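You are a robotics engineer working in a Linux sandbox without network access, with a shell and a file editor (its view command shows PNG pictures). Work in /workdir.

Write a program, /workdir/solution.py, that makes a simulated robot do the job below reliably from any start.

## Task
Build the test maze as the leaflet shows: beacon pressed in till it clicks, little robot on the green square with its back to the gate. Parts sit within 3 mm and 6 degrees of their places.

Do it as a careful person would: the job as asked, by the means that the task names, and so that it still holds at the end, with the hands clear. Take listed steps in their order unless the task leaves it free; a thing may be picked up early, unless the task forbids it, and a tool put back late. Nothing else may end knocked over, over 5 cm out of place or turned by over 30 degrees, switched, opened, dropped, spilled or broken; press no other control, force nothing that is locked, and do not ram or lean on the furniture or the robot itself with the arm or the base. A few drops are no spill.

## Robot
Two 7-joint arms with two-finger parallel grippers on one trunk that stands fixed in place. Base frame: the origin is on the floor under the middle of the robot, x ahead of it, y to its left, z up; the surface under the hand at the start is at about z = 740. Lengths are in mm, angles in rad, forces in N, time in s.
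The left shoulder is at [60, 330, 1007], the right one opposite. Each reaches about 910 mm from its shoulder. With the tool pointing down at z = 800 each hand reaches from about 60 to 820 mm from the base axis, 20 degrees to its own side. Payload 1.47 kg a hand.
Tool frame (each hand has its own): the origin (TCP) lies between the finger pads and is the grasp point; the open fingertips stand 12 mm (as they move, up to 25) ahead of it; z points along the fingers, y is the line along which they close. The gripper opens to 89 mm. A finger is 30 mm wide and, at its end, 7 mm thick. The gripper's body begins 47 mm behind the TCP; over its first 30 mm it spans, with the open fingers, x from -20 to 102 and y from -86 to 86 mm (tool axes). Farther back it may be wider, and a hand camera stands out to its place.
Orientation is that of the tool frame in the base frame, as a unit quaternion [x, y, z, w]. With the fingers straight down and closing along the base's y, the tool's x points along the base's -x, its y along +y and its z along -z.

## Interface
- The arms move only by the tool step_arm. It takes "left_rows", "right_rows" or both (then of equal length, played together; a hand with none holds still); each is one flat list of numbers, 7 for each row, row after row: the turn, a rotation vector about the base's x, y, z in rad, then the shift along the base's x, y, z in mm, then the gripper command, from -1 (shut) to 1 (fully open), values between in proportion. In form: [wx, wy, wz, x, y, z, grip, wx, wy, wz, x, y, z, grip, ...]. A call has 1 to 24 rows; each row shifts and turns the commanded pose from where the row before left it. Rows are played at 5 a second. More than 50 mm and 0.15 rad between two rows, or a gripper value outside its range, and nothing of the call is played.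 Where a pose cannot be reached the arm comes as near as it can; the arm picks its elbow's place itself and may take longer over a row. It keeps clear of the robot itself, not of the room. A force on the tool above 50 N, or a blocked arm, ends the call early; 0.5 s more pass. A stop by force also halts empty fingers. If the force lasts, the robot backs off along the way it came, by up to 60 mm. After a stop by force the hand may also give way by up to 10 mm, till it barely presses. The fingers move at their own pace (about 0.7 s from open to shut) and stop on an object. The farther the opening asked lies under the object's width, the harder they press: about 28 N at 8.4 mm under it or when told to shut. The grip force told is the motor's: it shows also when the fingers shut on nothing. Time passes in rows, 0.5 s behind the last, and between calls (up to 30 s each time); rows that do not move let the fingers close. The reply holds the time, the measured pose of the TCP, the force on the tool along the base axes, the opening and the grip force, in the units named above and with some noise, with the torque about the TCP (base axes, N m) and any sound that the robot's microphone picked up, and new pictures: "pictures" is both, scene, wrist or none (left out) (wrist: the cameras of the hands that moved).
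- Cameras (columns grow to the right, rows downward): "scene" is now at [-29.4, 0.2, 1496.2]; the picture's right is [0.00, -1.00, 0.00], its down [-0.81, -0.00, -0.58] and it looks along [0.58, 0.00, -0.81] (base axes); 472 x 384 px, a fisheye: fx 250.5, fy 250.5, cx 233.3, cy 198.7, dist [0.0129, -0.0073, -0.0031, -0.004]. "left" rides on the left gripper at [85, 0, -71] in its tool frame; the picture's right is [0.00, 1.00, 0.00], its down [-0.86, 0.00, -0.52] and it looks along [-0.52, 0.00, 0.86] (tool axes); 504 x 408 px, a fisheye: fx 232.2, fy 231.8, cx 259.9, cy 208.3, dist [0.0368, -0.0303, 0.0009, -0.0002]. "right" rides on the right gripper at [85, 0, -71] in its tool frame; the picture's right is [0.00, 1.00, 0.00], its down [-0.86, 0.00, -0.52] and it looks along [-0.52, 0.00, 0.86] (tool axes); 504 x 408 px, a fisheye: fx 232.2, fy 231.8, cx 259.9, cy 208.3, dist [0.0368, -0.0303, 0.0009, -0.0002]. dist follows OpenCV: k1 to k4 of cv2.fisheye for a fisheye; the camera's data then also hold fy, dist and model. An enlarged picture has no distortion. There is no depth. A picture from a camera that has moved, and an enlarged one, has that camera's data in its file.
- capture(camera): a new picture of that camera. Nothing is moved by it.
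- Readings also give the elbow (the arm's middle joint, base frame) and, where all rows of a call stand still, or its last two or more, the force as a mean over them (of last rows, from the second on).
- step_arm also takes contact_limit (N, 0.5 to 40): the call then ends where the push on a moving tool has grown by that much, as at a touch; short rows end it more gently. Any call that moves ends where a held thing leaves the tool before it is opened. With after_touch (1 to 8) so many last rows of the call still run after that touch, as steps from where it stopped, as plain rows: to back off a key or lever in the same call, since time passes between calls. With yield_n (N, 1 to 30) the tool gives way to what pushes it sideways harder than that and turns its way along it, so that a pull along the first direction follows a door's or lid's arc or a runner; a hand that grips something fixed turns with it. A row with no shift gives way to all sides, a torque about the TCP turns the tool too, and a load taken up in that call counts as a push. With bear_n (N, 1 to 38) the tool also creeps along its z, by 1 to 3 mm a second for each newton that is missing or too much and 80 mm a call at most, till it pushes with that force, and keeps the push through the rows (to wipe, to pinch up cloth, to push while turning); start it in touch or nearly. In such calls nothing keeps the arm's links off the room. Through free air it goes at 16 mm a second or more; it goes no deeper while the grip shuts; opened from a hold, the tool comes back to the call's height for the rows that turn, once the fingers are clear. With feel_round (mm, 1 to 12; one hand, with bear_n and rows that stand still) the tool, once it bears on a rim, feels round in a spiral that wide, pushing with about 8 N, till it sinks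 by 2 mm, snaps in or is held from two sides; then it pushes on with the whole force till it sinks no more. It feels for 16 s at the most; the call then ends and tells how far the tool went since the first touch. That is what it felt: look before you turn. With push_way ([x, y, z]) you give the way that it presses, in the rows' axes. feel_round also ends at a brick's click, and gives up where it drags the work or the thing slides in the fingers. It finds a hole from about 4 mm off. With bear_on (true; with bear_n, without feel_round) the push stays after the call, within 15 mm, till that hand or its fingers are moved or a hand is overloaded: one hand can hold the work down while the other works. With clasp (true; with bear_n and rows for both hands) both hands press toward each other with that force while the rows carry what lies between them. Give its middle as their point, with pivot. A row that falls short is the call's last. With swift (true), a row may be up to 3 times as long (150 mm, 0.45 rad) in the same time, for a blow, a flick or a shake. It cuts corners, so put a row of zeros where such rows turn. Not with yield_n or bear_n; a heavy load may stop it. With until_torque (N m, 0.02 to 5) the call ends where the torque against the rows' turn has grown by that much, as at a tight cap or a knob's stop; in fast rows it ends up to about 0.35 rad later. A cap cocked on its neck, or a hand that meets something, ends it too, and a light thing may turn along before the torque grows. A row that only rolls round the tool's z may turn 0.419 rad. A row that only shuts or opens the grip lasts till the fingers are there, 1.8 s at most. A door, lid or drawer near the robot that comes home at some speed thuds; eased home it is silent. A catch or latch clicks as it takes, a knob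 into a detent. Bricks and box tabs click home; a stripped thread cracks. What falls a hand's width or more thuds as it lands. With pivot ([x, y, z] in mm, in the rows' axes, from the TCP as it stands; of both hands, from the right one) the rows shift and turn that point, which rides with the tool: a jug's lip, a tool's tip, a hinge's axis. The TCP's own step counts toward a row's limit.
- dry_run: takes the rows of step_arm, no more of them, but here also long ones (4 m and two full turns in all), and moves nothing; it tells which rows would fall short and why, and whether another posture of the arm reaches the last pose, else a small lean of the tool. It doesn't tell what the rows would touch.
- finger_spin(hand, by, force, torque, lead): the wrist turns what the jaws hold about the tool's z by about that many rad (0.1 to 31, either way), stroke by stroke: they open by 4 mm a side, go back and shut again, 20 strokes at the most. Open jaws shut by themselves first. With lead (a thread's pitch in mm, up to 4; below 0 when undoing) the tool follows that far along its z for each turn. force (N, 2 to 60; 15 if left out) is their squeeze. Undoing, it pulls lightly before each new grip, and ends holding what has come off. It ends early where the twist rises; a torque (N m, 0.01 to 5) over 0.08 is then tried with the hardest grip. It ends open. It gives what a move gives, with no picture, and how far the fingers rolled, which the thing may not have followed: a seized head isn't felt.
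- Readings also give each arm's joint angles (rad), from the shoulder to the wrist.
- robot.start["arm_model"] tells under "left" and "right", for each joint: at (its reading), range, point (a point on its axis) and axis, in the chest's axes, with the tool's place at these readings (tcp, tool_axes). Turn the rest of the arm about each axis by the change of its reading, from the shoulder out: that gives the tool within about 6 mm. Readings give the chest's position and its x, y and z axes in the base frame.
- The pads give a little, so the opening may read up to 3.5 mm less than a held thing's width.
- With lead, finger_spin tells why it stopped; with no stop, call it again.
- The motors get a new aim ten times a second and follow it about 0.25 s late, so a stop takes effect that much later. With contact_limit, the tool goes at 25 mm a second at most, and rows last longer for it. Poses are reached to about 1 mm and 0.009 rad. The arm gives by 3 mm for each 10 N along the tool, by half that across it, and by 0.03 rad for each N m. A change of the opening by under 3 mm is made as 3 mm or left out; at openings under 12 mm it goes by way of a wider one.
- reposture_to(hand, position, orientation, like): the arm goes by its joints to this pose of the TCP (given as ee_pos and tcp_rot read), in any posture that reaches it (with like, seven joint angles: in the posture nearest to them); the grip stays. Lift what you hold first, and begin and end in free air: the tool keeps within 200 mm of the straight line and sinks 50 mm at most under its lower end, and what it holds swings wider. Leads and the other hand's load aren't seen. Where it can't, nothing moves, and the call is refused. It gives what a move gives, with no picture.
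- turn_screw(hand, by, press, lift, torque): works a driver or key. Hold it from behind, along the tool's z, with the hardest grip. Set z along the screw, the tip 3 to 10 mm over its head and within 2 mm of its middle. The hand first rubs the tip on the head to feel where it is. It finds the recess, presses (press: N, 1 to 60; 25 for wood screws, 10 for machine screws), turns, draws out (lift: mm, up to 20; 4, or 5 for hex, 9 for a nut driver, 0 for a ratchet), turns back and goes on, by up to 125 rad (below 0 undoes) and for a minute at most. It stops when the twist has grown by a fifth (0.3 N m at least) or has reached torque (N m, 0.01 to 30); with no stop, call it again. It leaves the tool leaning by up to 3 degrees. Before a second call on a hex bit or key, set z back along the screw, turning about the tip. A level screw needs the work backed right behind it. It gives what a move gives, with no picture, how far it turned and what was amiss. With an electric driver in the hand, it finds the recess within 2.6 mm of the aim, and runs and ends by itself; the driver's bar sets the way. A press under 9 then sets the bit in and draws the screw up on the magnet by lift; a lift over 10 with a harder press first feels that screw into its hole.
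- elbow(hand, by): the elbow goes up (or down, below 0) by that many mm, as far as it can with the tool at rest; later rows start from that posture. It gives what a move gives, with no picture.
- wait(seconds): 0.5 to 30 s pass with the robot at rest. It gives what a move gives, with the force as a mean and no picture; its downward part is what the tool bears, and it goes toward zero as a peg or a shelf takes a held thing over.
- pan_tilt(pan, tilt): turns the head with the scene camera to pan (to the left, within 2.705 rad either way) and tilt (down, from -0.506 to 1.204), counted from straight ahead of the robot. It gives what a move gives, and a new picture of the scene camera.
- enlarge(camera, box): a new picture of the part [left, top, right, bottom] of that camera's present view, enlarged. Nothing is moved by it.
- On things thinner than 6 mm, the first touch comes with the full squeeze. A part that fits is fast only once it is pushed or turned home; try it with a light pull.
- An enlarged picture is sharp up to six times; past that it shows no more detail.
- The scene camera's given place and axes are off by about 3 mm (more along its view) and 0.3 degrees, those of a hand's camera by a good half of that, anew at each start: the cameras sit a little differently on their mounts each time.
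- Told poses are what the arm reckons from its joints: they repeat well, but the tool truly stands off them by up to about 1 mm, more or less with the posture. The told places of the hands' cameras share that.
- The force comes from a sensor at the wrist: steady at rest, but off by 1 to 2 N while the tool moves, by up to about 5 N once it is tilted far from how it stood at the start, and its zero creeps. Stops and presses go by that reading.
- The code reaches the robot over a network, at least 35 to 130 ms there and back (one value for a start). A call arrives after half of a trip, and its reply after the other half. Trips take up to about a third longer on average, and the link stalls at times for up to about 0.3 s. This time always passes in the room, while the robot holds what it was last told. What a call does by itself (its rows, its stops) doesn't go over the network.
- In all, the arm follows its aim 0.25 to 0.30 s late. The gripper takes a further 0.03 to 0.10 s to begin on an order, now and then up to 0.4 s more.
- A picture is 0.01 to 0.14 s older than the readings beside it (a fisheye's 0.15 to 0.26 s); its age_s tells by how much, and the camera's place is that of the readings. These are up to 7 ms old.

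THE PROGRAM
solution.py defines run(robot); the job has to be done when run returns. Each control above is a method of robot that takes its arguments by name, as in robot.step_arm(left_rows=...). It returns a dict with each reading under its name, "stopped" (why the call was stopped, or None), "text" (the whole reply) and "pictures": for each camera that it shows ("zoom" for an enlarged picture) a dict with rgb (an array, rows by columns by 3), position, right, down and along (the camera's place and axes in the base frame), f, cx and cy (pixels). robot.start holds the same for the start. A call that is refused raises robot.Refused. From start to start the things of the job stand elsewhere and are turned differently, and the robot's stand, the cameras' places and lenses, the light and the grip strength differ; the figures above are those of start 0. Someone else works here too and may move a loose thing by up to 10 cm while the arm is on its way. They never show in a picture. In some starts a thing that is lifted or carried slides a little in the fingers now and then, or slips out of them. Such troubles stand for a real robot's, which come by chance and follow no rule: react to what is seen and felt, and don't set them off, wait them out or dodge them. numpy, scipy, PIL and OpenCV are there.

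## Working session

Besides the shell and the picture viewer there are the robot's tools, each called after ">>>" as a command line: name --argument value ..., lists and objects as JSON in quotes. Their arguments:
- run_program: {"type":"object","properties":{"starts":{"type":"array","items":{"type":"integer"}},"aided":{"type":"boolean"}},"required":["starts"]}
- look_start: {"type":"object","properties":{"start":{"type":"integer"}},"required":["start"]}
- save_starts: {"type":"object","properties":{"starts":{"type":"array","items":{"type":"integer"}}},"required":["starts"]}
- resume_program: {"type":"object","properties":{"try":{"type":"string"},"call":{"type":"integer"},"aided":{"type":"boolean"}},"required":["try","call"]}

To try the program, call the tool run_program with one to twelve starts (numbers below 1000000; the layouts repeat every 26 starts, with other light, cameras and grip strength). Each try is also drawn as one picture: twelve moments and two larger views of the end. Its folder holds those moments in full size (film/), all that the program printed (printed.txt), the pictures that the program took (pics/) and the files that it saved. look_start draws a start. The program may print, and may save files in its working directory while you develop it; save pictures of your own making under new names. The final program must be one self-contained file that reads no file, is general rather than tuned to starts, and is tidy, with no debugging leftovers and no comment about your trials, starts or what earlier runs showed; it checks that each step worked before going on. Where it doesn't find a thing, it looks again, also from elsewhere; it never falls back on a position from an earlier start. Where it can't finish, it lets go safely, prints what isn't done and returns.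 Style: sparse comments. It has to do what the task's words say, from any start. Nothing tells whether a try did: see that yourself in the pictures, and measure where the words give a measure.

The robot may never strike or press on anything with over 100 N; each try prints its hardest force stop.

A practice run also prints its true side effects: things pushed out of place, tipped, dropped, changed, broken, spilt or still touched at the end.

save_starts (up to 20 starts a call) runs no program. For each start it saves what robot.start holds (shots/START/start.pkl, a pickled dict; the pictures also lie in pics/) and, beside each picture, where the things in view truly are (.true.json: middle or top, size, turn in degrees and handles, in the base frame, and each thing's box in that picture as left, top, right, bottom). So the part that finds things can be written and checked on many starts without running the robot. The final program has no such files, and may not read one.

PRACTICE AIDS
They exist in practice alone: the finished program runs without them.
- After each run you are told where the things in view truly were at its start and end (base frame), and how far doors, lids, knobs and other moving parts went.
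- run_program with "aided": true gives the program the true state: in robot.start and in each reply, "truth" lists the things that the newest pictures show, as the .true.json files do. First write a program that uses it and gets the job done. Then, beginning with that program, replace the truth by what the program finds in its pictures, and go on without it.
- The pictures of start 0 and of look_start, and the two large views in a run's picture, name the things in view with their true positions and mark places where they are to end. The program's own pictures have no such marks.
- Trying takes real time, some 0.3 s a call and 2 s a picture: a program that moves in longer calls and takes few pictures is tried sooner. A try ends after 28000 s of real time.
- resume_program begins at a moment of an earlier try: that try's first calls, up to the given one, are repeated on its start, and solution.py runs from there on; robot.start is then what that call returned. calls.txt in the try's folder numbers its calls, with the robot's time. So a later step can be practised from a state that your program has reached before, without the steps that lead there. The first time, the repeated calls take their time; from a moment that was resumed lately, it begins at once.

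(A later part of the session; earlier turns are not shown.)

>>> run_program --starts '[141,193,191,217,160,186]'

```text
start 141: the program ran to its end; ended at 1094 s after 675 calls; force stops 0; side effects: none; picture: runs/041_start141/film.png
truly, at the start (base frame, mm): maze post middle [569.0, 329.0, 763.0], turned 28.0 degrees; maze post middle [802.0, 150.0, 763.0], turned -149.0 degrees; maze post middle [462.0, 189.0, 763.0], turned 153.0 degrees; maze post middle [443.0, 81.0, 763.0], turned 128.0 degrees; maze post middle [795.0, 197.0, 763.0], turned 173.0 degrees; maze post middle [759.0, 115.0, 763.0], turned 65.0 degrees; maze wall middle [589.0, -325.0, 758.0], turned -23.0 degrees; maze wall middle [691.0, -315.0, 758.0], turned -139.0 degrees; maze wall middle [375.0, -202.0, 758.0], turned -99.0 degrees; maze wall middle [412.0, -451.0, 758.0], turned 6.0 degrees; maze wall middle [642.0, -531.0, 758.0], turned 120.0 degrees; maze wall middle [876.0, -440.0, 758.0], turned -118.0 degrees; green gate middle [506.0, -319.0, 745.0], turned 32.0 degrees; little robot middle [375.0, -21.0, 766.0], turned 71.0 degrees; beacon middle [439.0, 233.0, 752.0], turned -171.0 degrees; wall holder middle [615.0, -400.0, 747.0], turned -90.0 degrees
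truly, at the end (base frame, mm): maze post middle [574.0, -16.0, 768.0], turned 0.0 degrees; maze post middle [658.0, -100.0, 768.0], turned 179.0 degrees; maze post middle [574.0, -100.0, 768.0], turned 90.0 degrees; maze post middle [658.0, -184.0, 768.0], turned 180.0 degrees; maze post middle [658.0, -16.0, 768.0], turned -179.0 degrees; maze post middle [574.0, -184.0, 768.0], turned 0.0 degrees; maze wall middle [659.0, -58.0, 773.0], turned 90.0 degrees; maze wall middle [533.0, -15.0, 773.0], turned -180.0 degrees; maze wall middle [659.0, 26.0, 773.0], turned -90.0 degrees; maze wall middle [574.0, -142.0, 773.0], turned 91.0 degrees; maze wall middle [658.0, -226.0, 773.0], turned -90.0 degrees; maze wall middle [616.0, -99.0, 773.0], turned 0.0 degrees; green gate middle [490.0, 26.0, 773.0], turned 90.0 degrees; little robot middle [533.0, 26.0, 781.0], turned -90.0 degrees; beacon middle [700.0, 26.0, 781.0], turned 153.0 degrees
The arm has no free way.
The arm has no free way.
The arm has no free way.
The arm has no free way.
Something is in the way of the gate.
real 1523 cpu 122 calls 676 clock 1094

start 193: the program ran to its end; ended at 1172 s after 737 calls; force stops 0; side effects: none; picture: runs/041_start193/film.png
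truly, at the start (base frame, mm): maze post middle [569.0, 329.0, 763.0], turned 27.0 degrees; maze post middle [802.0, 150.0, 763.0], turned -149.0 degrees; maze post middle [462.0, 189.0, 763.0], turned 153.0 degrees; maze post middle [443.0, 81.0, 763.0], turned 128.0 degrees; maze post middle [795.0, 196.0, 763.0], turned 173.0 degrees; maze post middle [759.0, 115.0, 763.0], turned 65.0 degrees; maze wall middle [589.0, -325.0, 758.0], turned -23.0 degrees; maze wall middle [691.0, -315.0, 758.0], turned -139.0 degrees; maze wall middle [374.0, -202.0, 758.0], turned -99.0 degrees; maze wall middle [411.0, -451.0, 758.0], turned 6.0 degrees; maze wall middle [642.0, -531.0, 758.0], turned 120.0 degrees; maze wall middle [876.0, -440.0, 758.0], turned -118.0 degrees; green gate middle [506.0, -320.0, 745.0], turned 32.0 degrees; little robot middle [375.0, -21.0, 766.0], turned 71.0 degrees; beacon middle [439.0, 233.0, 752.0], turned -171.0 degrees; post holder middle [600.0, 200.0, 748.0], turned -90.0 degrees
truly, at the end (base frame, mm): maze post middle [574.0, -16.0, 768.0], turned 0.0 degrees; maze post middle [658.0, -100.0, 768.0], turned 180.0 degrees; maze post middle [574.0, -100.0, 768.0], turned 0.0 degrees; maze post middle [658.0, -184.0, 768.0], turned -90.0 degrees; maze post middle [658.0, -16.0, 768.0], turned 180.0 degrees; maze post middle [574.0, -184.0, 768.0], turned 0.0 degrees; maze wall middle [659.0, -58.0, 773.0], turned 90.0 degrees; maze wall middle [533.0, -16.0, 773.0], turned 180.0 degrees; maze wall middle [659.0, 26.0, 773.0], turned -90.0 degrees; maze wall middle [574.0, -142.0, 773.0], turned 90.0 degrees; maze wall middle [659.0, -226.0, 773.0], turned -90.0 degrees; maze wall middle [617.0, -99.0, 773.0], turned -180.0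 degrees; green gate middle [490.0, 26.0, 773.0], turned 90.0 degrees; little robot middle [533.0, 26.0, 781.0], turned -90.0 degrees; beacon middle [700.0, 26.0, 781.0], turned -153.0 degrees
A robot is not to be seen.
A view is out of reach.
A robot is not to be seen.
The arm has no free way.
real 1634 cpu 154 calls 738 clock 1172

start 191: the program ran to its end; ended at 1070 s after 683 calls; force stops 0; side effects: none; picture: runs/041_start191/film.png
truly, at the start (base frame, mm): maze post middle [376.0, 324.0, 763.0], turned 68.0 degrees; maze post middle [396.0, 21.0, 763.0], turned -17.0 degrees; maze post middle [407.0, 170.0, 763.0], turned 24.0 degrees; maze post middle [769.0, 302.0, 763.0], turned -112.0 degrees; maze post middle [471.0, 317.0, 763.0], turned 159.0 degrees; maze post middle [532.0, 347.0, 763.0], turned 18.0 degrees; maze wall middle [336.0, -390.0, 758.0], turned 155.0 degrees; maze wall middle [414.0, -199.0, 758.0], turned -79.0 degrees; maze wall middle [527.0, -429.0, 758.0], turned -137.0 degrees; maze wall middle [770.0, -254.0, 758.0], turned -173.0 degrees; maze wall middle [647.0, -457.0, 758.0], turned -17.0 degrees; maze wall middle [885.0, -303.0, 758.0], turned -112.0 degrees; green gate middle [440.0, -351.0, 758.0], turned 112.0 degrees; little robot middle [389.0, 252.0, 766.0], turned 176.0 degrees; beacon middle [578.0, 151.0, 752.0], turned -102.0 degrees; post holder middle [600.0, 250.0, 748.0], turned -90.0 degrees
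truly, at the end (base frame, mm): maze post middle [658.0, 34.0, 768.0], turned -179.0 degrees; maze post middle [658.0, -134.0, 768.0], turned -180.0 degrees; maze post middle [574.0, -134.0, 768.0], turned 179.0 degrees; maze post middle [658.0, -50.0, 768.0], turned -90.0 degrees; maze post middle [574.0, -50.0, 768.0], turned -180.0 degrees; maze post middle [575.0, 34.0, 768.0], turned 0.0 degrees; maze wall middle [617.0, -50.0, 773.0], turned -1.0 degrees; maze wall middle [658.0, 76.0, 773.0], turned -90.0 degrees; maze wall middle [575.0, -92.0, 773.0], turned -90.0 degrees; maze wall middle [532.0, 34.0, 773.0], turned 0.0 degrees; maze wall middle [658.0, -176.0, 773.0], turned 90.0 degrees; maze wall middle [659.0, -8.0, 773.0], turned -90.0 degrees; green gate middle [490.0, 76.0, 773.0], turned 90.0 degrees; little robot middle [533.0, 76.0, 781.0], turned -90.0 degrees; beacon middle [700.0, 76.0, 781.0], turned -179.0 degrees
The arm refuses the way.
The arm refuses the way.
The arm refuses the way.
The arm has no free way.
The arm has no free way.
The arm has no free way.
real 1530 cpu 133 calls 684 clock 1070

start 217: the program ran to its end; ended at 803 s after 513 calls; force stops 0; side effects: none; picture: runs/041_start217/film.png
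truly, at the start (base frame, mm): maze post middle [376.0, 324.0, 763.0], turned 68.0 degrees; maze post middle [396.0, 21.0, 763.0], turned -17.0 degrees; maze post middle [407.0, 170.0, 763.0], turned 24.0 degrees; maze post middle [769.0, 302.0, 763.0], turned -112.0 degrees; maze post middle [471.0, 317.0, 763.0], turned 159.0 degrees; maze post middle [532.0, 347.0, 763.0], turned 18.0 degrees; maze wall middle [336.0, -390.0, 758.0], turned 155.0 degrees; maze wall middle [414.0, -199.0, 758.0], turned -79.0 degrees; maze wall middle [527.0, -429.0, 758.0], turned -137.0 degrees; maze wall middle [770.0, -254.0, 758.0], turned -173.0 degrees; maze wall middle [647.0, -457.0, 758.0], turned -17.0 degrees; maze wall middle [885.0, -303.0, 758.0], turned -112.0 degrees; green gate middle [440.0, -351.0, 758.0], turned 112.0 degrees; little robot middle [389.0, 252.0, 766.0], turned 176.0 degrees; beacon middle [578.0, 151.0, 752.0], turned -102.0 degrees; post holder middle [600.0, 250.0, 748.0], turned -90.0 degrees
truly, at the end (base frame, mm): maze post middle [658.0, 34.0, 768.0], turned -179.0 degrees; maze post middle [658.0, -134.0, 768.0], turned 180.0 degrees; maze post middle [574.0, -134.0, 768.0], turned 90.0 degrees; maze post middle [658.0, -50.0, 768.0], turned -90.0 degrees; maze post middle [574.0, -50.0, 768.0], turned -180.0 degrees; maze post middle [574.0, 34.0, 768.0], turned 0.0 degrees; maze wall middle [617.0, -50.0, 773.0], turned 0.0 degrees; maze wall middle [658.0, 76.0, 773.0], turned -90.0 degrees; maze wall middle [575.0, -92.0, 773.0], turned -90.0 degrees; maze wall middle [533.0, 34.0, 773.0], turned 0.0 degrees; maze wall middle [658.0, -176.0, 773.0], turned 90.0 degrees; maze wall middle [659.0, -8.0, 773.0], turned -90.0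 degrees; green gate middle [490.0, 76.0, 773.0], turned 90.0 degrees; little robot middle [533.0, 76.0, 781.0], turned -90.0 degrees; beacon middle [700.0, 76.0, 781.0], turned -173.0 degrees
real 1166 cpu 77 calls 514 clock 803

start 160: the program ran to its end; ended at 862 s after 541 calls; force stops 0; side effects: none; picture: runs/041_start160/film.png
truly, at the start (base frame, mm): maze post middle [452.0, 195.0, 763.0], turned 55.0 degrees; maze post middle [581.0, 174.0, 748.0], turned -129.0 degrees; maze post middle [698.0, 172.0, 763.0], turned 147.0 degrees; maze post middle [778.0, 123.0, 763.0], turned -138.0 degrees; maze post middle [788.0, -30.0, 763.0], turned 47.0 degrees; maze post middle [316.0, 286.0, 763.0], turned -76.0 degrees; maze wall middle [445.0, -269.0, 758.0], turned 60.0 degrees; maze wall middle [722.0, -271.0, 758.0], turned -166.0 degrees; maze wall middle [442.0, -84.0, 758.0], turned -45.0 degrees; maze wall middle [550.0, -449.0, 758.0], turned -136.0 degrees; maze wall middle [611.0, -459.0, 758.0], turned 84.0 degrees; maze wall middle [540.0, -283.0, 763.0], turned -56.0 degrees; green gate middle [366.0, -343.0, 758.0], turned 143.0 degrees; little robot middle [658.0, 444.0, 766.0], turned 144.0 degrees; wall holder middle [615.0, -350.0, 747.0], turned -90.0 degrees
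truly, at the end (base frame, mm): maze post middle [658.0, 34.0, 768.0], turned 90.0 degrees; maze post middle [574.0, -50.0, 768.0], turned 0.0 degrees; maze post middle [658.0, -50.0, 768.0], turned 90.0 degrees; maze post middle [574.0, -134.0, 768.0], turned 179.0 degrees; maze post middle [658.0, -134.0, 768.0], turned 90.0 degrees; maze post middle [574.0, 34.0, 768.0], turned -180.0 degrees; maze wall middle [532.0, 34.0, 773.0], turned -180.0 degrees; maze wall middle [659.0, -7.0, 773.0], turned -90.0 degrees; maze wall middle [658.0, 76.0, 773.0], turned -90.0 degrees; maze wall middle [575.0, -91.0, 773.0], turned -90.0 degrees; maze wall middle [658.0, -176.0, 773.0], turned -90.0 degrees; maze wall middle [616.0, -50.0, 773.0], turned 180.0 degrees; green gate middle [490.0, 76.0, 773.0], turned 90.0 degrees; little robot middle [534.0, 77.0, 781.0], turned -90.0 degrees; beacon middle [700.0, 76.0, 781.0], turned 158.0 degrees
real 1222 cpu 83 calls 542 clock 862

start 186: the program ran to its end; ended at 956 s after 577 calls; force stops 0; side effects: none; picture: runs/041_start186/film.png
truly, at the start (base frame, mm): maze post middle [452.0, 195.0, 763.0], turned 55.0 degrees; maze post middle [581.0, 174.0, 748.0], turned -129.0 degrees; maze post middle [698.0, 172.0, 763.0], turned 147.0 degrees; maze post middle [778.0, 123.0, 763.0], turned -138.0 degrees; maze post middle [788.0, -30.0, 763.0], turned 47.0 degrees; maze post middle [316.0, 286.0, 763.0], turned -76.0 degrees; maze wall middle [445.0, -269.0, 758.0], turned 60.0 degrees; maze wall middle [722.0, -271.0, 758.0], turned -166.0 degrees; maze wall middle [442.0, -84.0, 758.0], turned -45.0 degrees; maze wall middle [550.0, -449.0, 758.0], turned -136.0 degrees; maze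 wall middle [611.0, -459.0, 758.0], turned 84.0 degrees; maze wall middle [540.0, -283.0, 763.0], turned -56.0 degrees; green gate middle [366.0, -343.0, 758.0], turned 143.0 degrees; little robot middle [658.0, 444.0, 766.0], turned 144.0 degrees; wall holder middle [615.0, -350.0, 747.0], turned -90.0 degrees; post holder middle [600.0, 250.0, 748.0], turned -90.0 degrees
truly, at the end (base frame, mm): maze post middle [658.0, 34.0, 768.0], turned -180.0 degrees; maze post middle [574.0, -50.0, 768.0], turned 1.0 degrees; maze post middle [658.0, -50.0, 768.0], turned 180.0 degrees; maze post middle [574.0, -134.0, 768.0], turned 180.0 degrees; maze post middle [658.0, -134.0, 768.0], turned 90.0 degrees; maze post middle [574.0, 34.0, 768.0], turned 180.0 degrees; maze wall middle [532.0, 33.0, 773.0], turned -180.0 degrees; maze wall middle [659.0, -8.0, 773.0], turned -90.0 degrees; maze wall middle [658.0, 76.0, 773.0], turned -90.0 degrees; maze wall middle [575.0, -92.0, 773.0], turned -90.0 degrees; maze wall middle [658.0, -176.0, 773.0], turned -90.0 degrees; maze wall middle [617.0, -49.0, 773.0], turned 0.0 degrees; green gate middle [490.0, 76.0, 773.0], turned 90.0 degrees; little robot middle [533.0, 76.0, 781.0], turned -90.0 degrees; beacon middle [700.0, 76.0, 781.0], turned 156.0 degrees
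The arm has no free way.
real 1313 cpu 99 calls 578 clock 956
```

```bash
cd /workdir; grep -c "leant\|pop" runs/041_*/debug.txt; grep "leant\|pop" runs/041_*/debug.txt | cut -c1-260 | head -20; cat dev/brief.sh; sh dev/brief.sh runs/041_start141 | cut -c1-200 | head -120
```

```text
runs/041_start141/debug.txt:0
runs/041_start160/debug.txt:0
runs/041_start186/debug.txt:0
runs/041_start191/debug.txt:0
runs/041_start193/debug.txt:0
runs/041_start217/debug.txt:0
#!/bin/sh
for d in "$@"; do echo == $d; grep -v '^   \[k\|  board\|  descend\|  load\|  seen\|  carried\| aim \|  grip\|  release\|  fits\| placed\| dip\| seat\|  bear\|^survey\|heard: snap\|held thing left' $d/debug.txt | cut -c1-150 | grep -v "^MOVE [a-z]* at \[[-0-9, ]*\] 0 \[('[a-z]*', [0-9]*, 0, [0-5]\.[0-9])\]"; done
== runs/041_start141
!! The arm has no free way.
!! The arm has no free way.
MOVE beacon at [439, 233, 751] 90 [('left', 24, 0, 0.6), ('left', 24, 0, 3.1)] 328.3
MOVE beacon at [496, 371, 750] 90 [('left', 24, 0, 3.2)] 376.4
MOVE wall at [876, -439, 757] 0 [('right', 74, 0, 2.2), ('right', 10, 0, 1.1)] 664.5
MOVE gate at [506, -319, 744] 90 [('right', 36, 0, 7.0), ('left', 74, 0, 5.5), ('left', 10, 0, 4.9)] 810.5
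  by joints
MOVE gate at [375, 150, 743] 90 [('left', 74, 0, 5.6), ('left', 10, 0, 4.9)] 867.5
!! The arm has no free way.
!! The arm has no free way.
MOVE gate at [375, 150, 743] 90 [('left', 74, 0, 6.4), ('left', 10, 0, 5.7)] 897.5
refused
!! Something is in the way of the gate.
MOVE gate at [450, 350, 744] 90 [('left', 74, 0, 6.1), ('left', 10, 0, 5.0)] 971.5
!! real 1523 cpu 122 calls 676 clock 1094
```

```bash
cd /workdir; cat src/70_job.py
```

```text
# ---------------------------------------------------------------- the job

WALLS = [((0, 1), (1, 1)), ((2, 0), (2, 1)), ((2, 1), (2, 2)), ((1, 2), (2, 2)), ((1, 2), (1, 3)), ((2, 3), (2, 4))]
# How far each part goes down into the board or between its posts.
ENTRY = {'post': PEG, 'beacon': PEG, 'wall': HEIGHT, 'gate': HEIGHT, 'robot': 0.0}
# A wall's way into its grooves: shift toward the leading end, height over the posts, and that end's dip in degrees.
DIP = ((-1.5, 5.5, 4.5), (-1.5, 0.3, 4.5), (1.5, 0.3, 4.5), (1.5, -2.3, 0), (0, -5, 0))
MOST_MOVES, MOST_SETBACKS = 120, 12


def steps_of(walls):
    """The leaflet's steps: the kind of part, and its places in the board's frame from left to right."""
    slots = sorted((slot(*link) for link in walls), key=lambda pose: -pose[1, 3])
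    return [('post', [frame(node(*n)) for n in sorted(HOLES, key=lambda n: n[1])]), ('beacon', [frame(SOCKET)]),
            ('wall', slots[:3]), ('wall', slots[3:]), ('robot', [frame(START + 0.7 * X)]), ('gate', [slot(*GATEWAY)])]


def spot_of(goal):
    return round(goal[0, 3]), round(goal[1, 3])


class Job:
    def __init__(self, robot):
        self.rig, self.Refused = Rig(robot), robot.Refused
        self.parked = {hand: arm.postures(pointing_down((230, 480 * arm.side, 1120), 90 * arm.side)[None])[0][0]
                       for hand, arm in self.rig.arms.items()}
        self.steps = steps_of(WALLS)
        self.scene = self.planner = self.load = self.unsure_of = None
        self.calibrated, self.presses, self.approaches = set(), collections.Counter(), 0
        self.surveyed = self.doubt = self.reviewed = False

    # ------------------------------------------------------------ moving

    def body(self, hand):
        """The hand and its load as boxes in the tool's frame."""
        boxes, halves = hand_boxes(self.rig.width(hand))
        if self.load and self.load.hand == hand:
            shape = SHAPES[self.load.kind]
            return np.vstack([boxes, inverse(self.load.grasp) @ shape.boxes]), np.vstack([halves, shape.halves])
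        return boxes, halves

    def travel(self, hand, joints):
        """Brings an arm to a posture through free air, with the other arm out of the way."""
        for other in HANDS:
            if other != hand:
                self.park(other)
        self.go(hand, joints)

    def park(self, hand):
        if apart(self.rig.tool(hand), self.rig.arms[hand].tool(self.parked[hand])) > 20:
            self.go(hand, self.parked[hand])

    def go(self, hand, joints):
        self.rise(hand)
        for attempt in range(4):
            try:
                start, others = self.rig.joints(hand), self.scene.things()
                for posture in self.planner.path(hand, start, joints, self.body(hand), others, not attempt):
                    stopped = self.rig.reposture(hand, posture)
                    self.check_load()
                    if stopped:
                        raise Trouble('the arm was stopped on its way')
                return
            except self.Refused:
                log('refused')
                self.rise(hand, extra=60 * (attempt + 1))
        raise Trouble('the arm refuses the way')

    def carry(self, tool):
        """Brings the load over a pose of the tool: low and straight if the arm can, else by its joints."""
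        rig, hand = self.rig, self.load.hand
        self.rise(hand)
        end = self.planner.hover(hand, tool, self.load.width, self.load)
        for track in self.planner.tracks(hand, rig.joints(hand), end, tool, self.body(hand), self.scene.things()):
            if rig.can_trace(hand, np.vstack([track, tool[None]])):
                stopped = rig.trace(hand, track, 22)
                self.check_load()
                log('  carried', stopped, apart(track[-1], rig.tool(hand)), rig.joints(hand) - end)
                self.doubt |= bool(stopped)
                if apart(track[-1], rig.tool(hand)) < 5:
                    return
                break
            log('  dry run fails')
        log('  by joints')
        self.go(hand, end)
        rig.rest(hand, 2)
        self.check_load()

    def settle(self, hand, pose, **options):
        """Moves straight to a pose."""
        for _ in range(3):
            stopped = self.rig.glide(hand, pose, **options)
            self.check_load()
            if stopped:
                raise Trouble('the hand met something')
            if apart(pose, self.rig.aims[hand]) < 0.2:
                return
        raise Trouble('the hand fell short')

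    def push(self, hand, *poses, limit, pace):
        """Moves through poses until a touch, and eases off there. Says whether it was stopped."""
        stopped = self.rig.glide(hand, *poses, pace=pace, contact_limit=limit)
        self.check_load()
        self.rig.ease(hand)
        return bool(stopped)

    def descend(self, hand, pose, limit=8.0, pace=5.0):
        """Goes over a pose and down to it along the pads, until a touch. Gives how far it stays short."""
        rig, up = self.rig, way_up(pose)
        over = shifted(pose, up * max((rig.aims[hand] - pose)[2, 3], 0) / up[2])
        if apart(over, rig.aims[hand]) > 0.3:
            self.settle(hand, over, pace=10)
        for _ in range(3):
            before = rig.aims[hand]
            stopped = self.push(hand, pose, limit=limit, pace=pace)
            short = (rig.aims[hand] - pose)[2, 3]
            if not stopped or short < 4 or (before - rig.aims[hand])[2, 3] < 1.5:
                break
        log('  descend', bool(stopped), (rig.tool(hand) - pose)[:3, 3])
        return short

    def bear_down(self, hand, most):
        """Pushes down till a click or a force, step by step and making up for the arm's give aside."""
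        rig = self.rig
        spot, free, clicked = rig.tool(hand), rig.force(hand), rig.clicked
        for _ in range(16):
            force = rig.force(hand) - free
            if rig.clicked != clicked or force[2] > most or (spot - rig.tool(hand))[2, 3] > 12:
                break
            aside = ((spot - rig.tool(hand))[:3, 3] + 0.4 * force) * (1, 1, 0)
            rig.shift(hand, aside - 2.5 * Z, contact_limit=20)
            log('  bear', (rig.tool(hand) - spot)[:3, 3], rig.force(hand) - free, (rig.aims[hand] - spot)[:3, 3])
        rig.ease(hand)
        self.check_load()

    def rise(self, hand, pace=12.0, extra=0.0):
        """Lifts the hand, along its pads, until it and its load are above all that is low."""
        for _ in range(4):
            tool, (boxes, halves) = self.rig.tool(hand), self.body(hand)
            lack, up = self.planner.clear_level(self.load) + extra - bottoms(tool @ boxes, halves).min(), way_up(tool)
            if lack < 5:
                return
            self.rig.shift(hand, up * lack / up[2], pace=pace)
            self.check_load()
        if lack > 20:
            raise Trouble('the hand could not rise')

    def check_load(self):
        if self.load and self.rig.width(self.load.hand) < self.rig.openings[self.load.hand] + 2:
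            kind, self.unsure_of, self.load = self.load.kind, self.held()[0].middle, None
            raise Trouble(f'the {kind} slipped out')

    # ------------------------------------------------------------ looking

    def tiles(self, camera, xs, ys, level):
        return [self.rig.look(camera, combinations(x, y, (level - 10, level + 30)))
                for x in zip(xs, xs[1:]) for y in zip(ys, ys[1:])]

    def tiled(self, camera, xs, ys, level):
        return mosaic(self.tiles(camera, xs, ys, level), level, (xs[0], xs[-1]), (min(ys), max(ys)), 0.85)

    def overview(self):
        """The whole table from the head, with both arms aside."""
        self.rig.aim_head(RNG.uniform(-0.1, 0.1) * self.doubt, 0.8)
        view = self.tiled('scene', (270, 560, 960), np.linspace(-640, 640, 5), 750)
        self.rig.gains['scene'] *= balance(view)
        return view

    def hold_camera(self, hand, eye):
        """Brings a hand's camera to about this place, looking down and outward."""
        options = combinations((110, 60, 0, -30, -60, -100, -150, -220), (0, -40), (0, 15, 22, 30, 38), (0, 45, 90))
        tools = turn(Y, -options[:, 2]) @ pointing_down((0, 0, 0), (90 - options[:, 3]) * self.rig.arms[hand].side)
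        tools[:, :3, 3] = eye + options[:, :2] @ [X, Z] - (tools @ self.rig.mounts[hand])[:, :3, 3]
        joints, cost = self.planner.reach(hand, tools, self.scene.things(), 0)
        boxes, halves = hand_boxes(FULL_OPEN)
        cost += unless(clearance(tools[:, None] @ boxes, halves, self.scene.things(), 20.0) > 19, 0)
        if not np.isfinite(cost).any():
            raise Trouble('a view is out of reach')
        self.travel(hand, joints[(cost + abs(options) @ (1 / 100, 1 / 170, 1 / 35, 1 / 20)).argmin()])
        self.rig.grip(hand, FULL_OPEN)

    def overlook(self, hand, eye, xs):
        """One side of the table from a hand's camera."""
        self.hold_camera(hand, eye)
        if hand not in self.calibrated and self.rig.calibrate(hand):
            self.calibrated.add(hand)
        view = self.tiled(hand, xs, self.rig.arms[hand].side * np.array((-60, 160, 380, 620)), self.scene.table + 10)
        view.mark(self.scene.fixtures + view.hand)
        self.rig.gains[hand] *= balance(view)
        view.known[:] = 0
        return view

    def find_board(self):
        for hand in HANDS:
            self.rig.reposture(hand, self.parked[hand])
        view = self.overview()
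        grid = combinations(range(470, 780, 7), range(-231, 232, 7), [740 + SLAB], range(-12, 13, 3))
        board = locate('board', [view], frame(grid[:, :3]) @ turn(Z, grid[:, 3]), (3, 3, 0.1, 0.02, 0.02, 1))
        if board is None:
            raise Trouble('the board is not to be seen')
        self.scene = Scene(board)
        self.scene.find_edges(view)
        self.scene.find_fixtures([view])
        self.planner = Planner(self.rig.arms, self.scene, self.parked)
        return view

    def survey(self):
        """Finds the fixtures and all loose parts afresh, from the head and from both hands."""
        overview = None if self.scene else self.find_board()
        scene, views = self.scene, []
        x, y, _ = scene.board.pose[:3, 3]
        elsewhere = RNG.uniform(-1, 1, 3) * (50, 90, 30) * (overview is None)
        for hand in HANDS:
            side = y / 2 + 160 * self.rig.arms[hand].side
            for eye, xs in (((x + 100, side, 440), (400, 680, 960)), ((440, side, 400), (260, 600))):
                views.append(self.overlook(hand, eye + elsewhere + scene.table * Z, xs))
        if overview is None:
            self.park(HANDS[-1])
            overview = self.overview()
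        views = [overview] + views
        boards = [scene.follow_board([view], search=8) for view in views]
        sure = [board for board in boards[1::2] if board is not None]
        if not sure:
            raise Trouble('the board does not show well')
        scene.move_board(levelled(np.mean(sure, 0)))
        scene.table = scene.board.pose[2, 3] - SLAB
        for view, board in zip(views, boards):
            if board is not None:
                view.pose = scene.board.pose @ inverse(board) @ view.pose
        scene.parts = scene.placed()
        scene.find_fixtures([views[0], views[1], views[3]])
        scene.discover(views)
        self.surveyed = True
        keep('survey', views, scene)
        log('survey', scene.board.pose[:3, 3], [f.kind for f in scene.fixtures], [(str(p), round(float(lean(p.pose))), round(float(p.quality), 2)) for p in scene.loose()])

    def inspect(self, hand, point, radius):
        view = self.rig.look(hand, around(point, radius, 40))
        keep('before', [view], self.scene, self.held(), draw=False, point=point, radius=radius)
        self.scene.update(view, point, radius, self.held())
        keep('inspect', [view], self.scene, self.held())

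    def look_round(self, point):
        """Goes to see what lies round a point."""
        point = np.r_[point[:2], self.scene.table + SLAB]
        hand = HANDS[int(point[1] < 0)]
        self.hold_camera(hand, point + (0, -70 * self.rig.arms[hand].side, 270) + RNG.uniform(-40, 40, 3) * (1, 1, 0))
        for radius in (170, 80):
            self.inspect(hand, point, radius)

    def sight_board(self, views):
        board = self.scene.follow_board(views, self.held())
        if board is not None:
            self.scene.move_board(board)

    def review(self):
        """Looks over the maze from either side. A part that isn't as it was left counts as loose again."""
        scene, unseen = self.scene, self.scene.placed()
        x, y, z = scene.board.pose[:3, 3]
        for hand in HANDS:
            if unseen:
                self.hold_camera(hand, np.array([x - 150, y + 10 * self.rig.arms[hand].side, z + 270]))
                views = self.tiles(hand, x + np.array([-140, 0, 140]), y + np.array([-180, 0, 180]), z + 10)
                self.sight_board(views)
                unseen = [part for part in unseen if not scene.seated(part, part.goal, views)]
                keep('review', views, scene)
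        for part in unseen:
            part.goal = None
        self.doubt, self.reviewed = False, True

    def held(self):
        if not self.load:
            return []
        return [Thing(self.load.kind, self.rig.tool(self.load.hand) @ inverse(self.load.grasp))]

    def measure_load(self):
        """Corrects the grasp by how the part shows between the fingers. Gives the view, if it showed well."""
        move = self.load
        for _ in range(2):
            part, tool = self.held()[0], self.rig.tool(move.hand)
            view = self.rig.look(move.hand, around(part.middle, part.shape.radius + 8, part.shape.radius + 4))
            pose, share = fit_held(part, view, tool[:3, :3], self.scene.things())
            log('  load', difference(pose, part.pose)[0] @ tool[:3, :3], np.degrees(difference(pose, part.pose)[1] @ tool[:3, :3]), '%.2f' % share)
            keep('load', [view], None, [Thing(part.kind, pose)], [part], self.scene)
            if share > 0.35:
                move.grasp = inverse(pose) @ tool
                return view
            self.rig.rest(move.hand, 3)
            self.check_load()
        return None

    # ------------------------------------------------------------ taking and setting down

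    def find_again(self, kind, pose):
        """The loose part of a kind that is at about this pose, if there is one."""
        for part in self.scene.loose(kind):
            off, turned = misfit(kind, part.pose, pose)
            if off < 10 and turned < 9:
                part.pose = nearest_twin(kind, part.pose, pose)
                return part
        if kind in self.scene.lacking():
            self.unsure_of = pose[:3, 3]
        return None

    def take(self, part, move):
        """Looks at a part from close by and takes it. Says whether it was where the move has it."""
        rig, hand, planned = self.rig, move.hand, part.pose
< truncated lines 308-367 >
...3 * self.scene.board.pose[:3, 0], pace=1.5)
        rig.grip(move.hand, move.width + 2 * max(gap, RELEASE_GAPS[-1][0]))
        if at_gate:
            rig.shift(move.hand, 2.2 * self.scene.board.pose[:3, 0], pace=1.5)
        log('  release', gap, rig.width(move.hand))
        self.scene.parts.append(part)
        self.rise(move.hand, 8)
        rig.open(move.hand)
        return part

    def set_down(self):
        """Lowers the load onto the table, if its spot is still free."""
        move, scene = self.load, self.scene
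        spot = Thing(move.kind, move.target).middle
        self.inspect(move.hand, spot, 90)
        known = self.measure_load()
        tool = move.target @ move.grasp
        free = min(part_clearance(move.kind, move.target[None], scene.parts)[0],
                   clearance((tool @ self.body(move.hand)[0])[None], self.body(move.hand)[1], scene.parts)[0]) > 3
        if not free or (self.descend(move.hand, shifted(tool, 8 * Z), 5) > 2 and known):
            self.planner.taken.append(spot)
            raise Trouble(f'something is in the way of the {move.kind}')
        self.measure_load()
        self.descend(move.hand, shifted(move.target @ move.grasp, -5 * Z), 3, 1)

    def put(self):
        move, hand, self.reviewed = self.load, self.load.hand, False
        self.carry(move.target @ move.grasp)
        if move.goal is None:
            self.set_down()
            self.inspect(hand, self.let_go().middle, 90)
        else:
            self.insert()
            if move.kind == 'beacon' and not self.rig.clicked:
                self.bear_down(hand, 25)
            self.presses[spot_of(move.goal)], proud = 0, self.proud()
            self.check_place(hand, self.let_go(), move.goal, proud)

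    def unload(self):
        self.rise(self.load.hand)
        self.load = self.planner.unloading(self.load, self.held()[0].pose, self.scene.things())
        self.put()

    # ------------------------------------------------------------ fitting parts in

    def aim(self):
        """Holds the load just over its place, by what the hand's camera shows of both."""
        move, rig = self.load, self.rig
        for _ in range(5):
            wide = rig.look(move.hand, around((self.scene.board.pose @ move.goal)[:3, 3] + 15 * Z, 130, 20))
            close = self.measure_load()
            if close is None:
                raise Trouble(f'the {move.kind} does not show well in the hand')
            self.sight_board([wide, close])
            keep('aim', [wide], None, [self.scene.board] + self.held(), (), self.scene)
            seated = self.scene.board.pose @ move.goal @ move.grasp
            if not np.isfinite(self.planner.room(seated[None], move.width, self.scene.things(), RELEASE_GAPS)[1][0]):
                raise Trouble(f'the {move.kind} sits badly in the hand')
            pose = shifted(seated, (ENTRY[move.kind] + 5) * Z)
            log(' aim', (pose - rig.aims[move.hand])[:3, 3], np.degrees(difference(pose, rig.aims[move.hand])[1]))
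            if apart(pose, rig.aims[move.hand]) < 3:
                self.settle(move.hand, pose)
                return
            if (pose - rig.aims[move.hand])[2, 3] > 0:
                self.settle(move.hand, pose, pace=5)
            elif self.descend(move.hand, pose) > 2:
                rig.shift(move.hand, 10 * Z)
        raise Trouble(f'the {move.kind} could not be held over its place')

    def proud(self):
        """How far the load stands above its place."""
        return (self.held()[0].pose - self.scene.board.pose @ self.load.goal)[2, 3]

    def lower(self, limit):
        """Lowers the load straight into its place, until it bears."""
        hand = self.load.hand
        self.push(hand, shifted(self.rig.aims[hand], -(self.proud() + 3 + limit / 2) * Z), limit=limit, pace=2)
        log(' seat', limit, (self.held()[0].pose - self.scene.board.pose @ self.load.goal)[:3, 3], self.rig.force(hand))

    def plug_in(self, bias):
        """Puts a peg into its hole, feeling for the hole if it lands on the rim. Says whether it is in."""
        hand = self.load.hand
        if bias:
            self.rig.shift(hand, 2.5 * bias * unit(np.cross(self.rig.tool(hand)[:3, 1], Z)))
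        self.lower(9)
        if self.proud() > 4:
            self.rig.feel_for_hole(hand)
            self.check_load()
            self.measure_load()
            log(' felt', (self.held()[0].pose - self.scene.board.pose @ self.load.goal)[:3, 3])
        return self.proud() < 4

    def slot_in(self, bias):
        """Dips one end of a wall into its groove, then levels the other into its own. Says whether it is in."""
        move = self.load
        top = self.scene.board.pose @ move.goal @ frame(HEIGHT * Z)
        end = 1 if (abs(apply(move.goal, PITCH / 2 * X[None])[0, :2]) < (PITCH, 1.5 * PITCH)).all() else -1
        way = [top @ frame((bias + shift * end, 0, z)) @ turn(Y, dip * end) @ move.grasp for shift, z, dip in DIP]
        self.push(move.hand, *way, limit=9, pace=1.5)
        self.measure_load()
        log(' dip', bias, end, (self.held()[0].pose - top)[:3, 3], lean(self.held()[0].pose), self.rig.force(move.hand))
        if self.proud() > HEIGHT - 3 or lean(self.held()[0].pose) > 3:
            return False
        for limit in (8, 13):
            if self.proud() > 2:
                self.lower(limit)
        return self.proud() < HEIGHT - 8

    def insert(self):
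        """Brings the load into its place, and tries anew where it catches."""
        move = self.load
        for bias in (0, 1.5, -1.5, 0):
            self.aim()
            if move.kind == 'robot':
                self.lower(3)
                done = self.proud() < 2.5
            else:
                done = self.plug_in(bias) if ENTRY[move.kind] == PEG else self.slot_in(bias)
            if done:
                return
            self.doubt |= self.proud() < ENTRY[move.kind] - 3
            self.rig.shift(move.hand, (ENTRY[move.kind] + 5 - self.proud()) * Z, pace=3)
            self.check_load()
        raise Trouble(f'the {move.kind} does not go in')

    def check_place(self, hand, part, goal, proud=0.0):
        """Notes a part as placed if the hand's camera shows it there and the hand didn't feel it stand proud."""
        wide = self.rig.look(hand, around(part.middle, 130, 20))
        close = self.rig.look(hand, around(part.middle, part.shape.radius + 15, part.shape.radius))
        self.sight_board([wide, close])
        keep('placed', [close], None, [Thing(part.kind, self.scene.board.pose @ goal)], (), self.scene)
        if proud < 3.5 and self.scene.seated(part, goal, [close]):
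            part.goal, part.pose = goal, self.scene.board.pose @ goal
        else:
            part.goal = None
            self.scene.update(wide, part.middle, 90)

    def standing_in(self, kind, goal):
        """The part that stands in a place, home or not, if there is one."""
        place = self.scene.board.pose @ goal
        for part in self.scene.parts:
            if part.kind == kind and misfit(kind, part.pose, place)[1] < 8:
                offset = part.middle - apply(place, part.shape.middle[None])[0]
                if norm(offset[:2]) < 4 and -3 < offset[2] < max(ENTRY[kind] - 2, 3):
                    return part
        return None

    def is_home(self, part):
        return part.goal is not None and (part.kind != 'beacon' or self.rig.clicked)

    def press_home(self, kind, goal):
        """Looks at a part that stands in its place and, unless it is home, presses on it with the shut fingers."""
        rig, planner, part = self.rig, self.planner, self.standing_in(kind, goal)
        self.presses[spot_of(goal)] += 1
        place, others = self.scene.board.pose @ goal, self.scene.things(part)
        top = part.shape.corners[:, 2].max() * Z
        yaws, tilts = combinations(range(0, 360, 30), (0, -10, 10, -20, 20)).T
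        tools = place @ pointing_down(top, yaws) @ turn(Y, tilts) @ frame(-fingertip(0) * Z)
        costs = np.array([planner.reach(hand, tools, others, 70)[1] for hand in HANDS]) + (tilts / 12) ** 2
        costs += planner.room(tools, 0, others, RELEASE_GAPS)[1]
        if not np.isfinite(costs).any():
            raise Trouble(f'the {kind} cannot be pressed')
        k, i = np.unravel_index(costs.argmin(), costs.shape)
        hand = HANDS[k]
        self.travel(hand, planner.hover(hand, tools[i], FULL_OPEN))
        rig.grip(hand, FULL_OPEN)
        self.check_place(hand, part, goal)
        part = self.standing_in(kind, goal)
        if part and self.is_home(part):
            self.presses[spot_of(goal)] = 0
        if part is None or self.is_home(part) or kind == 'robot':
            return
        tool = self.scene.board.pose @ goal @ inverse(place) @ tools[i]
        rig.grip(hand, 0)
        self.descend(hand, shifted(tool, (max((part.pose - place)[2, 3], 0) + 6) * Z))
        self.push(hand, shifted(tool, -10 * Z), limit=6, pace=1.5)
        self.bear_down(hand, 35 if kind == 'beacon' else 12)
        log(' press', (rig.tool(hand) - tool)[:3, 3], rig.force(hand), rig.clicked)
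        proud = (rig.tool(hand) - tool)[2, 3]
        self.rise(hand)
        rig.open(hand)
        self.check_place(hand, part, goal, proud)

    # ------------------------------------------------------------ the order of work

    def open_places(self, step):
        kind, goals = step
        return [goal for goal in goals if spot_of(goal) not in [spot_of(part.goal) for part in self.scene.placed(kind)]]

    def aside(self, part):
        others = self.scene.things(part)
        picks, rests = self.planner.picks(part, others), STANDING[part.kind] + LYING[part.kind]
        return self.planner.set_asides(part.kind, picks, others, rests)[:1]

    def choose(self, step):
        """The part to move next for a step, and how."""
        scene, kind = self.scene, step[0]
        strays = [part for part in scene.loose() if scene.on_board(part)]
        for part in strays:
            moves = self.aside(part) if part.kind != kind else []
            if moves:
                return part, moves
        parts = sorted(scene.loose(kind), key=lambda part: -part.middle[1])
        for group in ([part for part in parts if part in strays], parts):
            plans = []
            for stops, part in itertools.product((0, 2), group):
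                others, rank = scene.things(part), parts.index(part)
                places = [scene.board.pose @ goal for goal in self.open_places(step)]
                gaps = part_clearance(kind, np.array(places), [p for p in scene.loose() if p in others], sweep=80 * Z)
                places = list(itertools.compress(places, gaps > 2))
                if places:
                    moves, cost = self.planner.route(part, places[min(rank, len(places) - 1)], others, stops)
                    if moves:
                        moves[-1].goal = inverse(scene.board.pose) @ moves[-1].target
                        plans.append((cost + 3 * (rank >= len(places)), part, moves))
                        if plans[-1][0] < GOOD_MOVE + stops * EXTRA_MOVE:
                            break
            if plans:
                return min(plans, key=lambda plan: plan[0])[1:]
        # Nothing can be brought as things lie, so a neighbour is moved out of the way.
        nearness = {p: min((norm(p.middle - q.middle) for q in parts if q is not p), default=np.inf)
                    for p in scene.loose()}
        for part in sorted(nearness, key=nearness.get):
            moves = self.aside(part) if nearness[part] < 150 else []
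            if moves:
                return part, moves
        if parts:
            self.unsure_of = RNG.choice(parts + strays).middle
        raise Trouble(f'no way was found to bring a {kind}')

    def unfinished(self):
        """The kind and the place of a part that stands in its place but isn't known to be home."""
        for kind, goals in self.steps:
            for goal in goals:
                part = self.standing_in(kind, goal)
                if part and not self.is_home(part) and self.presses[spot_of(goal)] < 2:
                    return kind, goal
        return None

    def advance(self):
        """Does the next thing that is due. Says whether there was any."""
        if self.load:
            self.unload()
        elif not self.surveyed:
            self.survey()
        elif self.unsure_of is not None:
            point, self.unsure_of = self.unsure_of, None
            self.look_round(point)
            self.surveyed = not self.scene.lacking()
        elif self.doubt:
            self.review()
        elif self.unfinished():
            self.press_home(*self.unfinished())
        elif any(map(self.open_places, self.steps)):
            step = next(filter(self.open_places, self.steps))
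            if not self.scene.loose(step[0]):
                self.surveyed = False
                raise Trouble(f'a {step[0]} is not to be seen')
            part, moves = self.choose(step)
            log('MOVE', part, round(lean(part.pose)), [(m.hand, int(m.width), int(m.swing), round(float(m.cost), 1)) for m in moves], self.rig.now['clock'])
            if self.take(part, moves[0]):
                self.put()
        elif not self.reviewed:
            self.review()
        else:
            return False
        return True

    def build(self):
        best, setbacks = 0, 0
        for _ in range(MOST_MOVES):
            try:
                if not self.advance():
                    return
            except Exception as trouble:
                print(f'{str(trouble).capitalize()}.')
                setbacks += 1
                self.doubt = True
                self.surveyed &= setbacks % 4 > 0
            if self.scene and len(self.scene.placed()) > best:
                best, setbacks = len(self.scene.placed()), 0
            if setbacks > MOST_SETBACKS:
                return

    def leave(self):
        """Sets down what is still held, takes the hands away and tells what isn't done."""
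        if self.scene is None:
            print('Nothing is built.')
            return
        for action in (self.unload, self.drop_low):
            if self.load:
                    action()
        for hand in HANDS:
            with contextlib.suppress(Trouble, self.Refused):
                self.park(hand)
        missing = collections.Counter(step[0] for step in self.steps for _ in self.open_places(step))
        if missing:
            print('Not in place: ' + ', '.join(f'{count} x {kind}' for kind, count in missing.items()) + '.')
        if not self.rig.clicked:
            print('The beacon was not heard to click.')

    def drop_low(self):
        hand, part = self.load.hand, self.held()[0]
        self.descend(hand, shifted(self.rig.aims[hand], (self.scene.table - lowest(part.kind, part.pose)) * Z), 3, 2)
        self.let_go()


def run(robot):
    job = Job(robot)
    job.build()
    job.leave()
```

```bash
cd /workdir; sh dev/brief.sh runs/041_start191 runs/041_start193 runs/041_start186 | cut -c1-200; sed -n 300,372p src/70_job.py
```

```text
== runs/041_start191
MOVE beacon at [575, 150, 754] 90 [('left', 72, 0, 7.8), ('left', 24, 0, 4.2)] 304.9
MOVE beacon at [573, 424, 750] 90 [('left', 24, 0, 4.2)] 348.3
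MOVE wall at [886, -304, 757] 0 [('right', 10, -35, 6.2)] 500.0
  by joints
  by joints
refused
refused
refused
refused
!! The arm refuses the way.
  by joints
refused
refused
refused
refused
!! The arm refuses the way.
  by joints
refused
refused
refused
refused
!! The arm refuses the way.
!! The arm has no free way.
!! The arm has no free way.
!! The arm has no free way.
MOVE gate at [440, -351, 757] 0 [('left', 10, 0, 6.0)] 892.4
MOVE gate at [451, 97, 744] 90 [('left', 74, 0, 3.0), ('left', 74, 0, 7.1), ('left', 10, 0, 4.9)] 973.9
MOVE gate at [450, 97, 744] 90 [('left', 74, 0, 3.0), ('left', 74, 0, 6.4), ('left', 10, 0, 4.9)] 994.4
MOVE gate at [490, 76, 798] 3 [('left', 10, 0, 10.2)] 1007.9
!! real 1530 cpu 133 calls 684 clock 1070
== runs/041_start193
MOVE beacon at [440, 233, 751] 90 [('left', 24, 0, 0.6), ('left', 24, 0, 3.1)] 314.7
MOVE beacon at [496, 379, 750] 90 [('left', 24, 0, 3.1)] 361.4
MOVE wall at [875, -439, 757] 0 [('right', 74, 0, 2.1), ('right', 10, 0, 0.5)] 661.5
!! A robot is not to be seen.
!! A view is out of reach.
!! A robot is not to be seen.
MOVE gate at [508, -319, 744] 90 [('right', 36, 0, 6.7), ('left', 74, 0, 5.7), ('left', 10, 0, 4.9)] 967.6
  by joints
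!! The arm has no free way.
  by joints
MOVE gate at [375, 149, 744] 90 [('left', 74, 0, 6.1), ('left', 10, 0, 4.9)] 1050.2
!! real 1634 cpu 154 calls 738 clock 1172
== runs/041_start186
MOVE post at [582, 175, 747] 90 [('left', 16, 0, 1.9), ('left', 16, 0, 3.8)] 271.9
MOVE post at [500, 426, 747] 90 [('left', 16, 0, 3.8)] 320.3
MOVE beacon at [779, 51, 751] 90 [('left', 72, 0, 10.0), ('left', 24, 0, 3.8)] 363.2
MOVE beacon at [499, 429, 751] 90 [('left', 24, 0, 3.8)] 409.3
MOVE beacon at [499, 428, 750] 90 [('left', 24, 0, 4.1)] 413.6
  by joints
MOVE wall at [540, -284, 762] 9 [('right', 10, 0, 0.3)] 618.5
MOVE gate at [366, -343, 757] 0 [('right', 10, 0, 7.7)] 816.0
!! The arm has no free way.
MOVE gate at [366, -343, 757] 0 [('left', 10, 0, 8.1)] 855.4
!! real 1313 cpu 99 calls 578 clock 956
                return part
        if kind in self.scene.lacking():
            self.unsure_of = pose[:3, 3]
        return None

    def take(self, part, move):
        """Looks at a part from close by and takes it. Says whether it was where the move has it."""
        rig, hand, planned = self.rig, move.hand, part.pose
        part.misses.append(move.tool_at(planned))
        self.travel(hand, self.planner.hover(hand, move.tool_at(planned), FULL_OPEN))
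        self.approaches += 1
        if self.approaches < 3:
            part.misses.pop()
        rig.grip(hand, FULL_OPEN)
        for radius in (120, part.shape.radius + 15):
            self.inspect(hand, part.middle, radius)
            part = self.find_again(move.kind, planned)
            if part is None:
                return False
            log('  seen', (part.pose - planned)[:3, 3], np.degrees(difference(part.pose, planned)[1]), '%.2f' % part.quality)
            tool, others = move.tool_at(part.pose), self.scene.things(part)
            (gap,), (cost,) = self.planner.room(tool[None], move.width, others, WIDE_GAPS if move.swing else OPEN_GAPS)
            if not np.isfinite(cost + self.planner.table_cost(tool[None], move.width)[0]):
                return False
            if radius > 100:
                self.come_near(hand, tool)
        try:
            rig.grip(hand, move.width + 2 * gap)
            short = self.descend(hand, tool, 5, 4)
            if short > 3:
                raise Trouble(f'the fingers met something at the {part}')
            if short > 0.1:
                rig.shift(hand, way_up(tool))
            offset = (inverse(tool) @ rig.tool(hand))[:3, 3]
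            rig.grip(hand, max(move.width - 10, 0))
            log('  grip', rig.width(hand), rig.force(hand))
            if not move.width - 4 < rig.width(hand) < move.width + 2:
                raise Trouble(f'the grasp of the {part} failed')
        except Trouble:
            part.misses.append(tool)
            rig.grip(hand, move.width + 2 * gap)
            raise
        self.doubt |= self.scene.on_board(part)
        self.scene.parts.remove(part)
        self.load, self.approaches = move, 0
        move.grasp = move.grasp @ frame(offset * (1, 0, 1))
        self.rise(hand, 6)
        return True

    def come_near(self, hand, tool):
        """Lowers the open hand toward a pose as far as it stays well clear of everything."""
        boxes, halves = hand_boxes(FULL_OPEN)
        swept = [np.concatenate(pair) for pair in zip((boxes, halves), boxes_of((span(16), span(45), (-50, 25))))]
        up = way_up(tool)
        poses = shifted(tool, up * np.arange(10, (self.rig.aims[hand] - tool)[2, 3], 5)[:, None] / up[2])
        free = clearance(poses[:, None] @ swept[0], swept[1], self.scene.things(), 10, 110 * up) > 7
        if free.any() and self.descend(hand, poses[free.argmax()]) > 1:
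            raise Trouble('the hand met something')

    def let_go(self):
        """Opens the fingers as far as there is room, and rises. Gives the part as it was left."""
        move, part, rig = self.load, self.held()[0], self.rig
        (gap,), _ = self.planner.room(rig.tool(move.hand)[None], move.width, self.scene.things(), RELEASE_GAPS)
        self.load = None
        # The fingers spring as they open, so at the gate the hand first leans away from the little robot.
        at_gate = move.kind == 'gate' and move.goal is not None
        if at_gate:
            rig.shift(move.hand, -3 * self.scene.board.pose[:3, 0], pace=1.5)
        rig.grip(move.hand, move.width + 2 * max(gap, RELEASE_GAPS[-1][0]))
        if at_gate:
            rig.shift(move.hand, 2.2 * self.scene.board.pose[:3, 0], pace=1.5)
        log('  release', gap, rig.width(move.hand))
        self.scene.parts.append(part)
```

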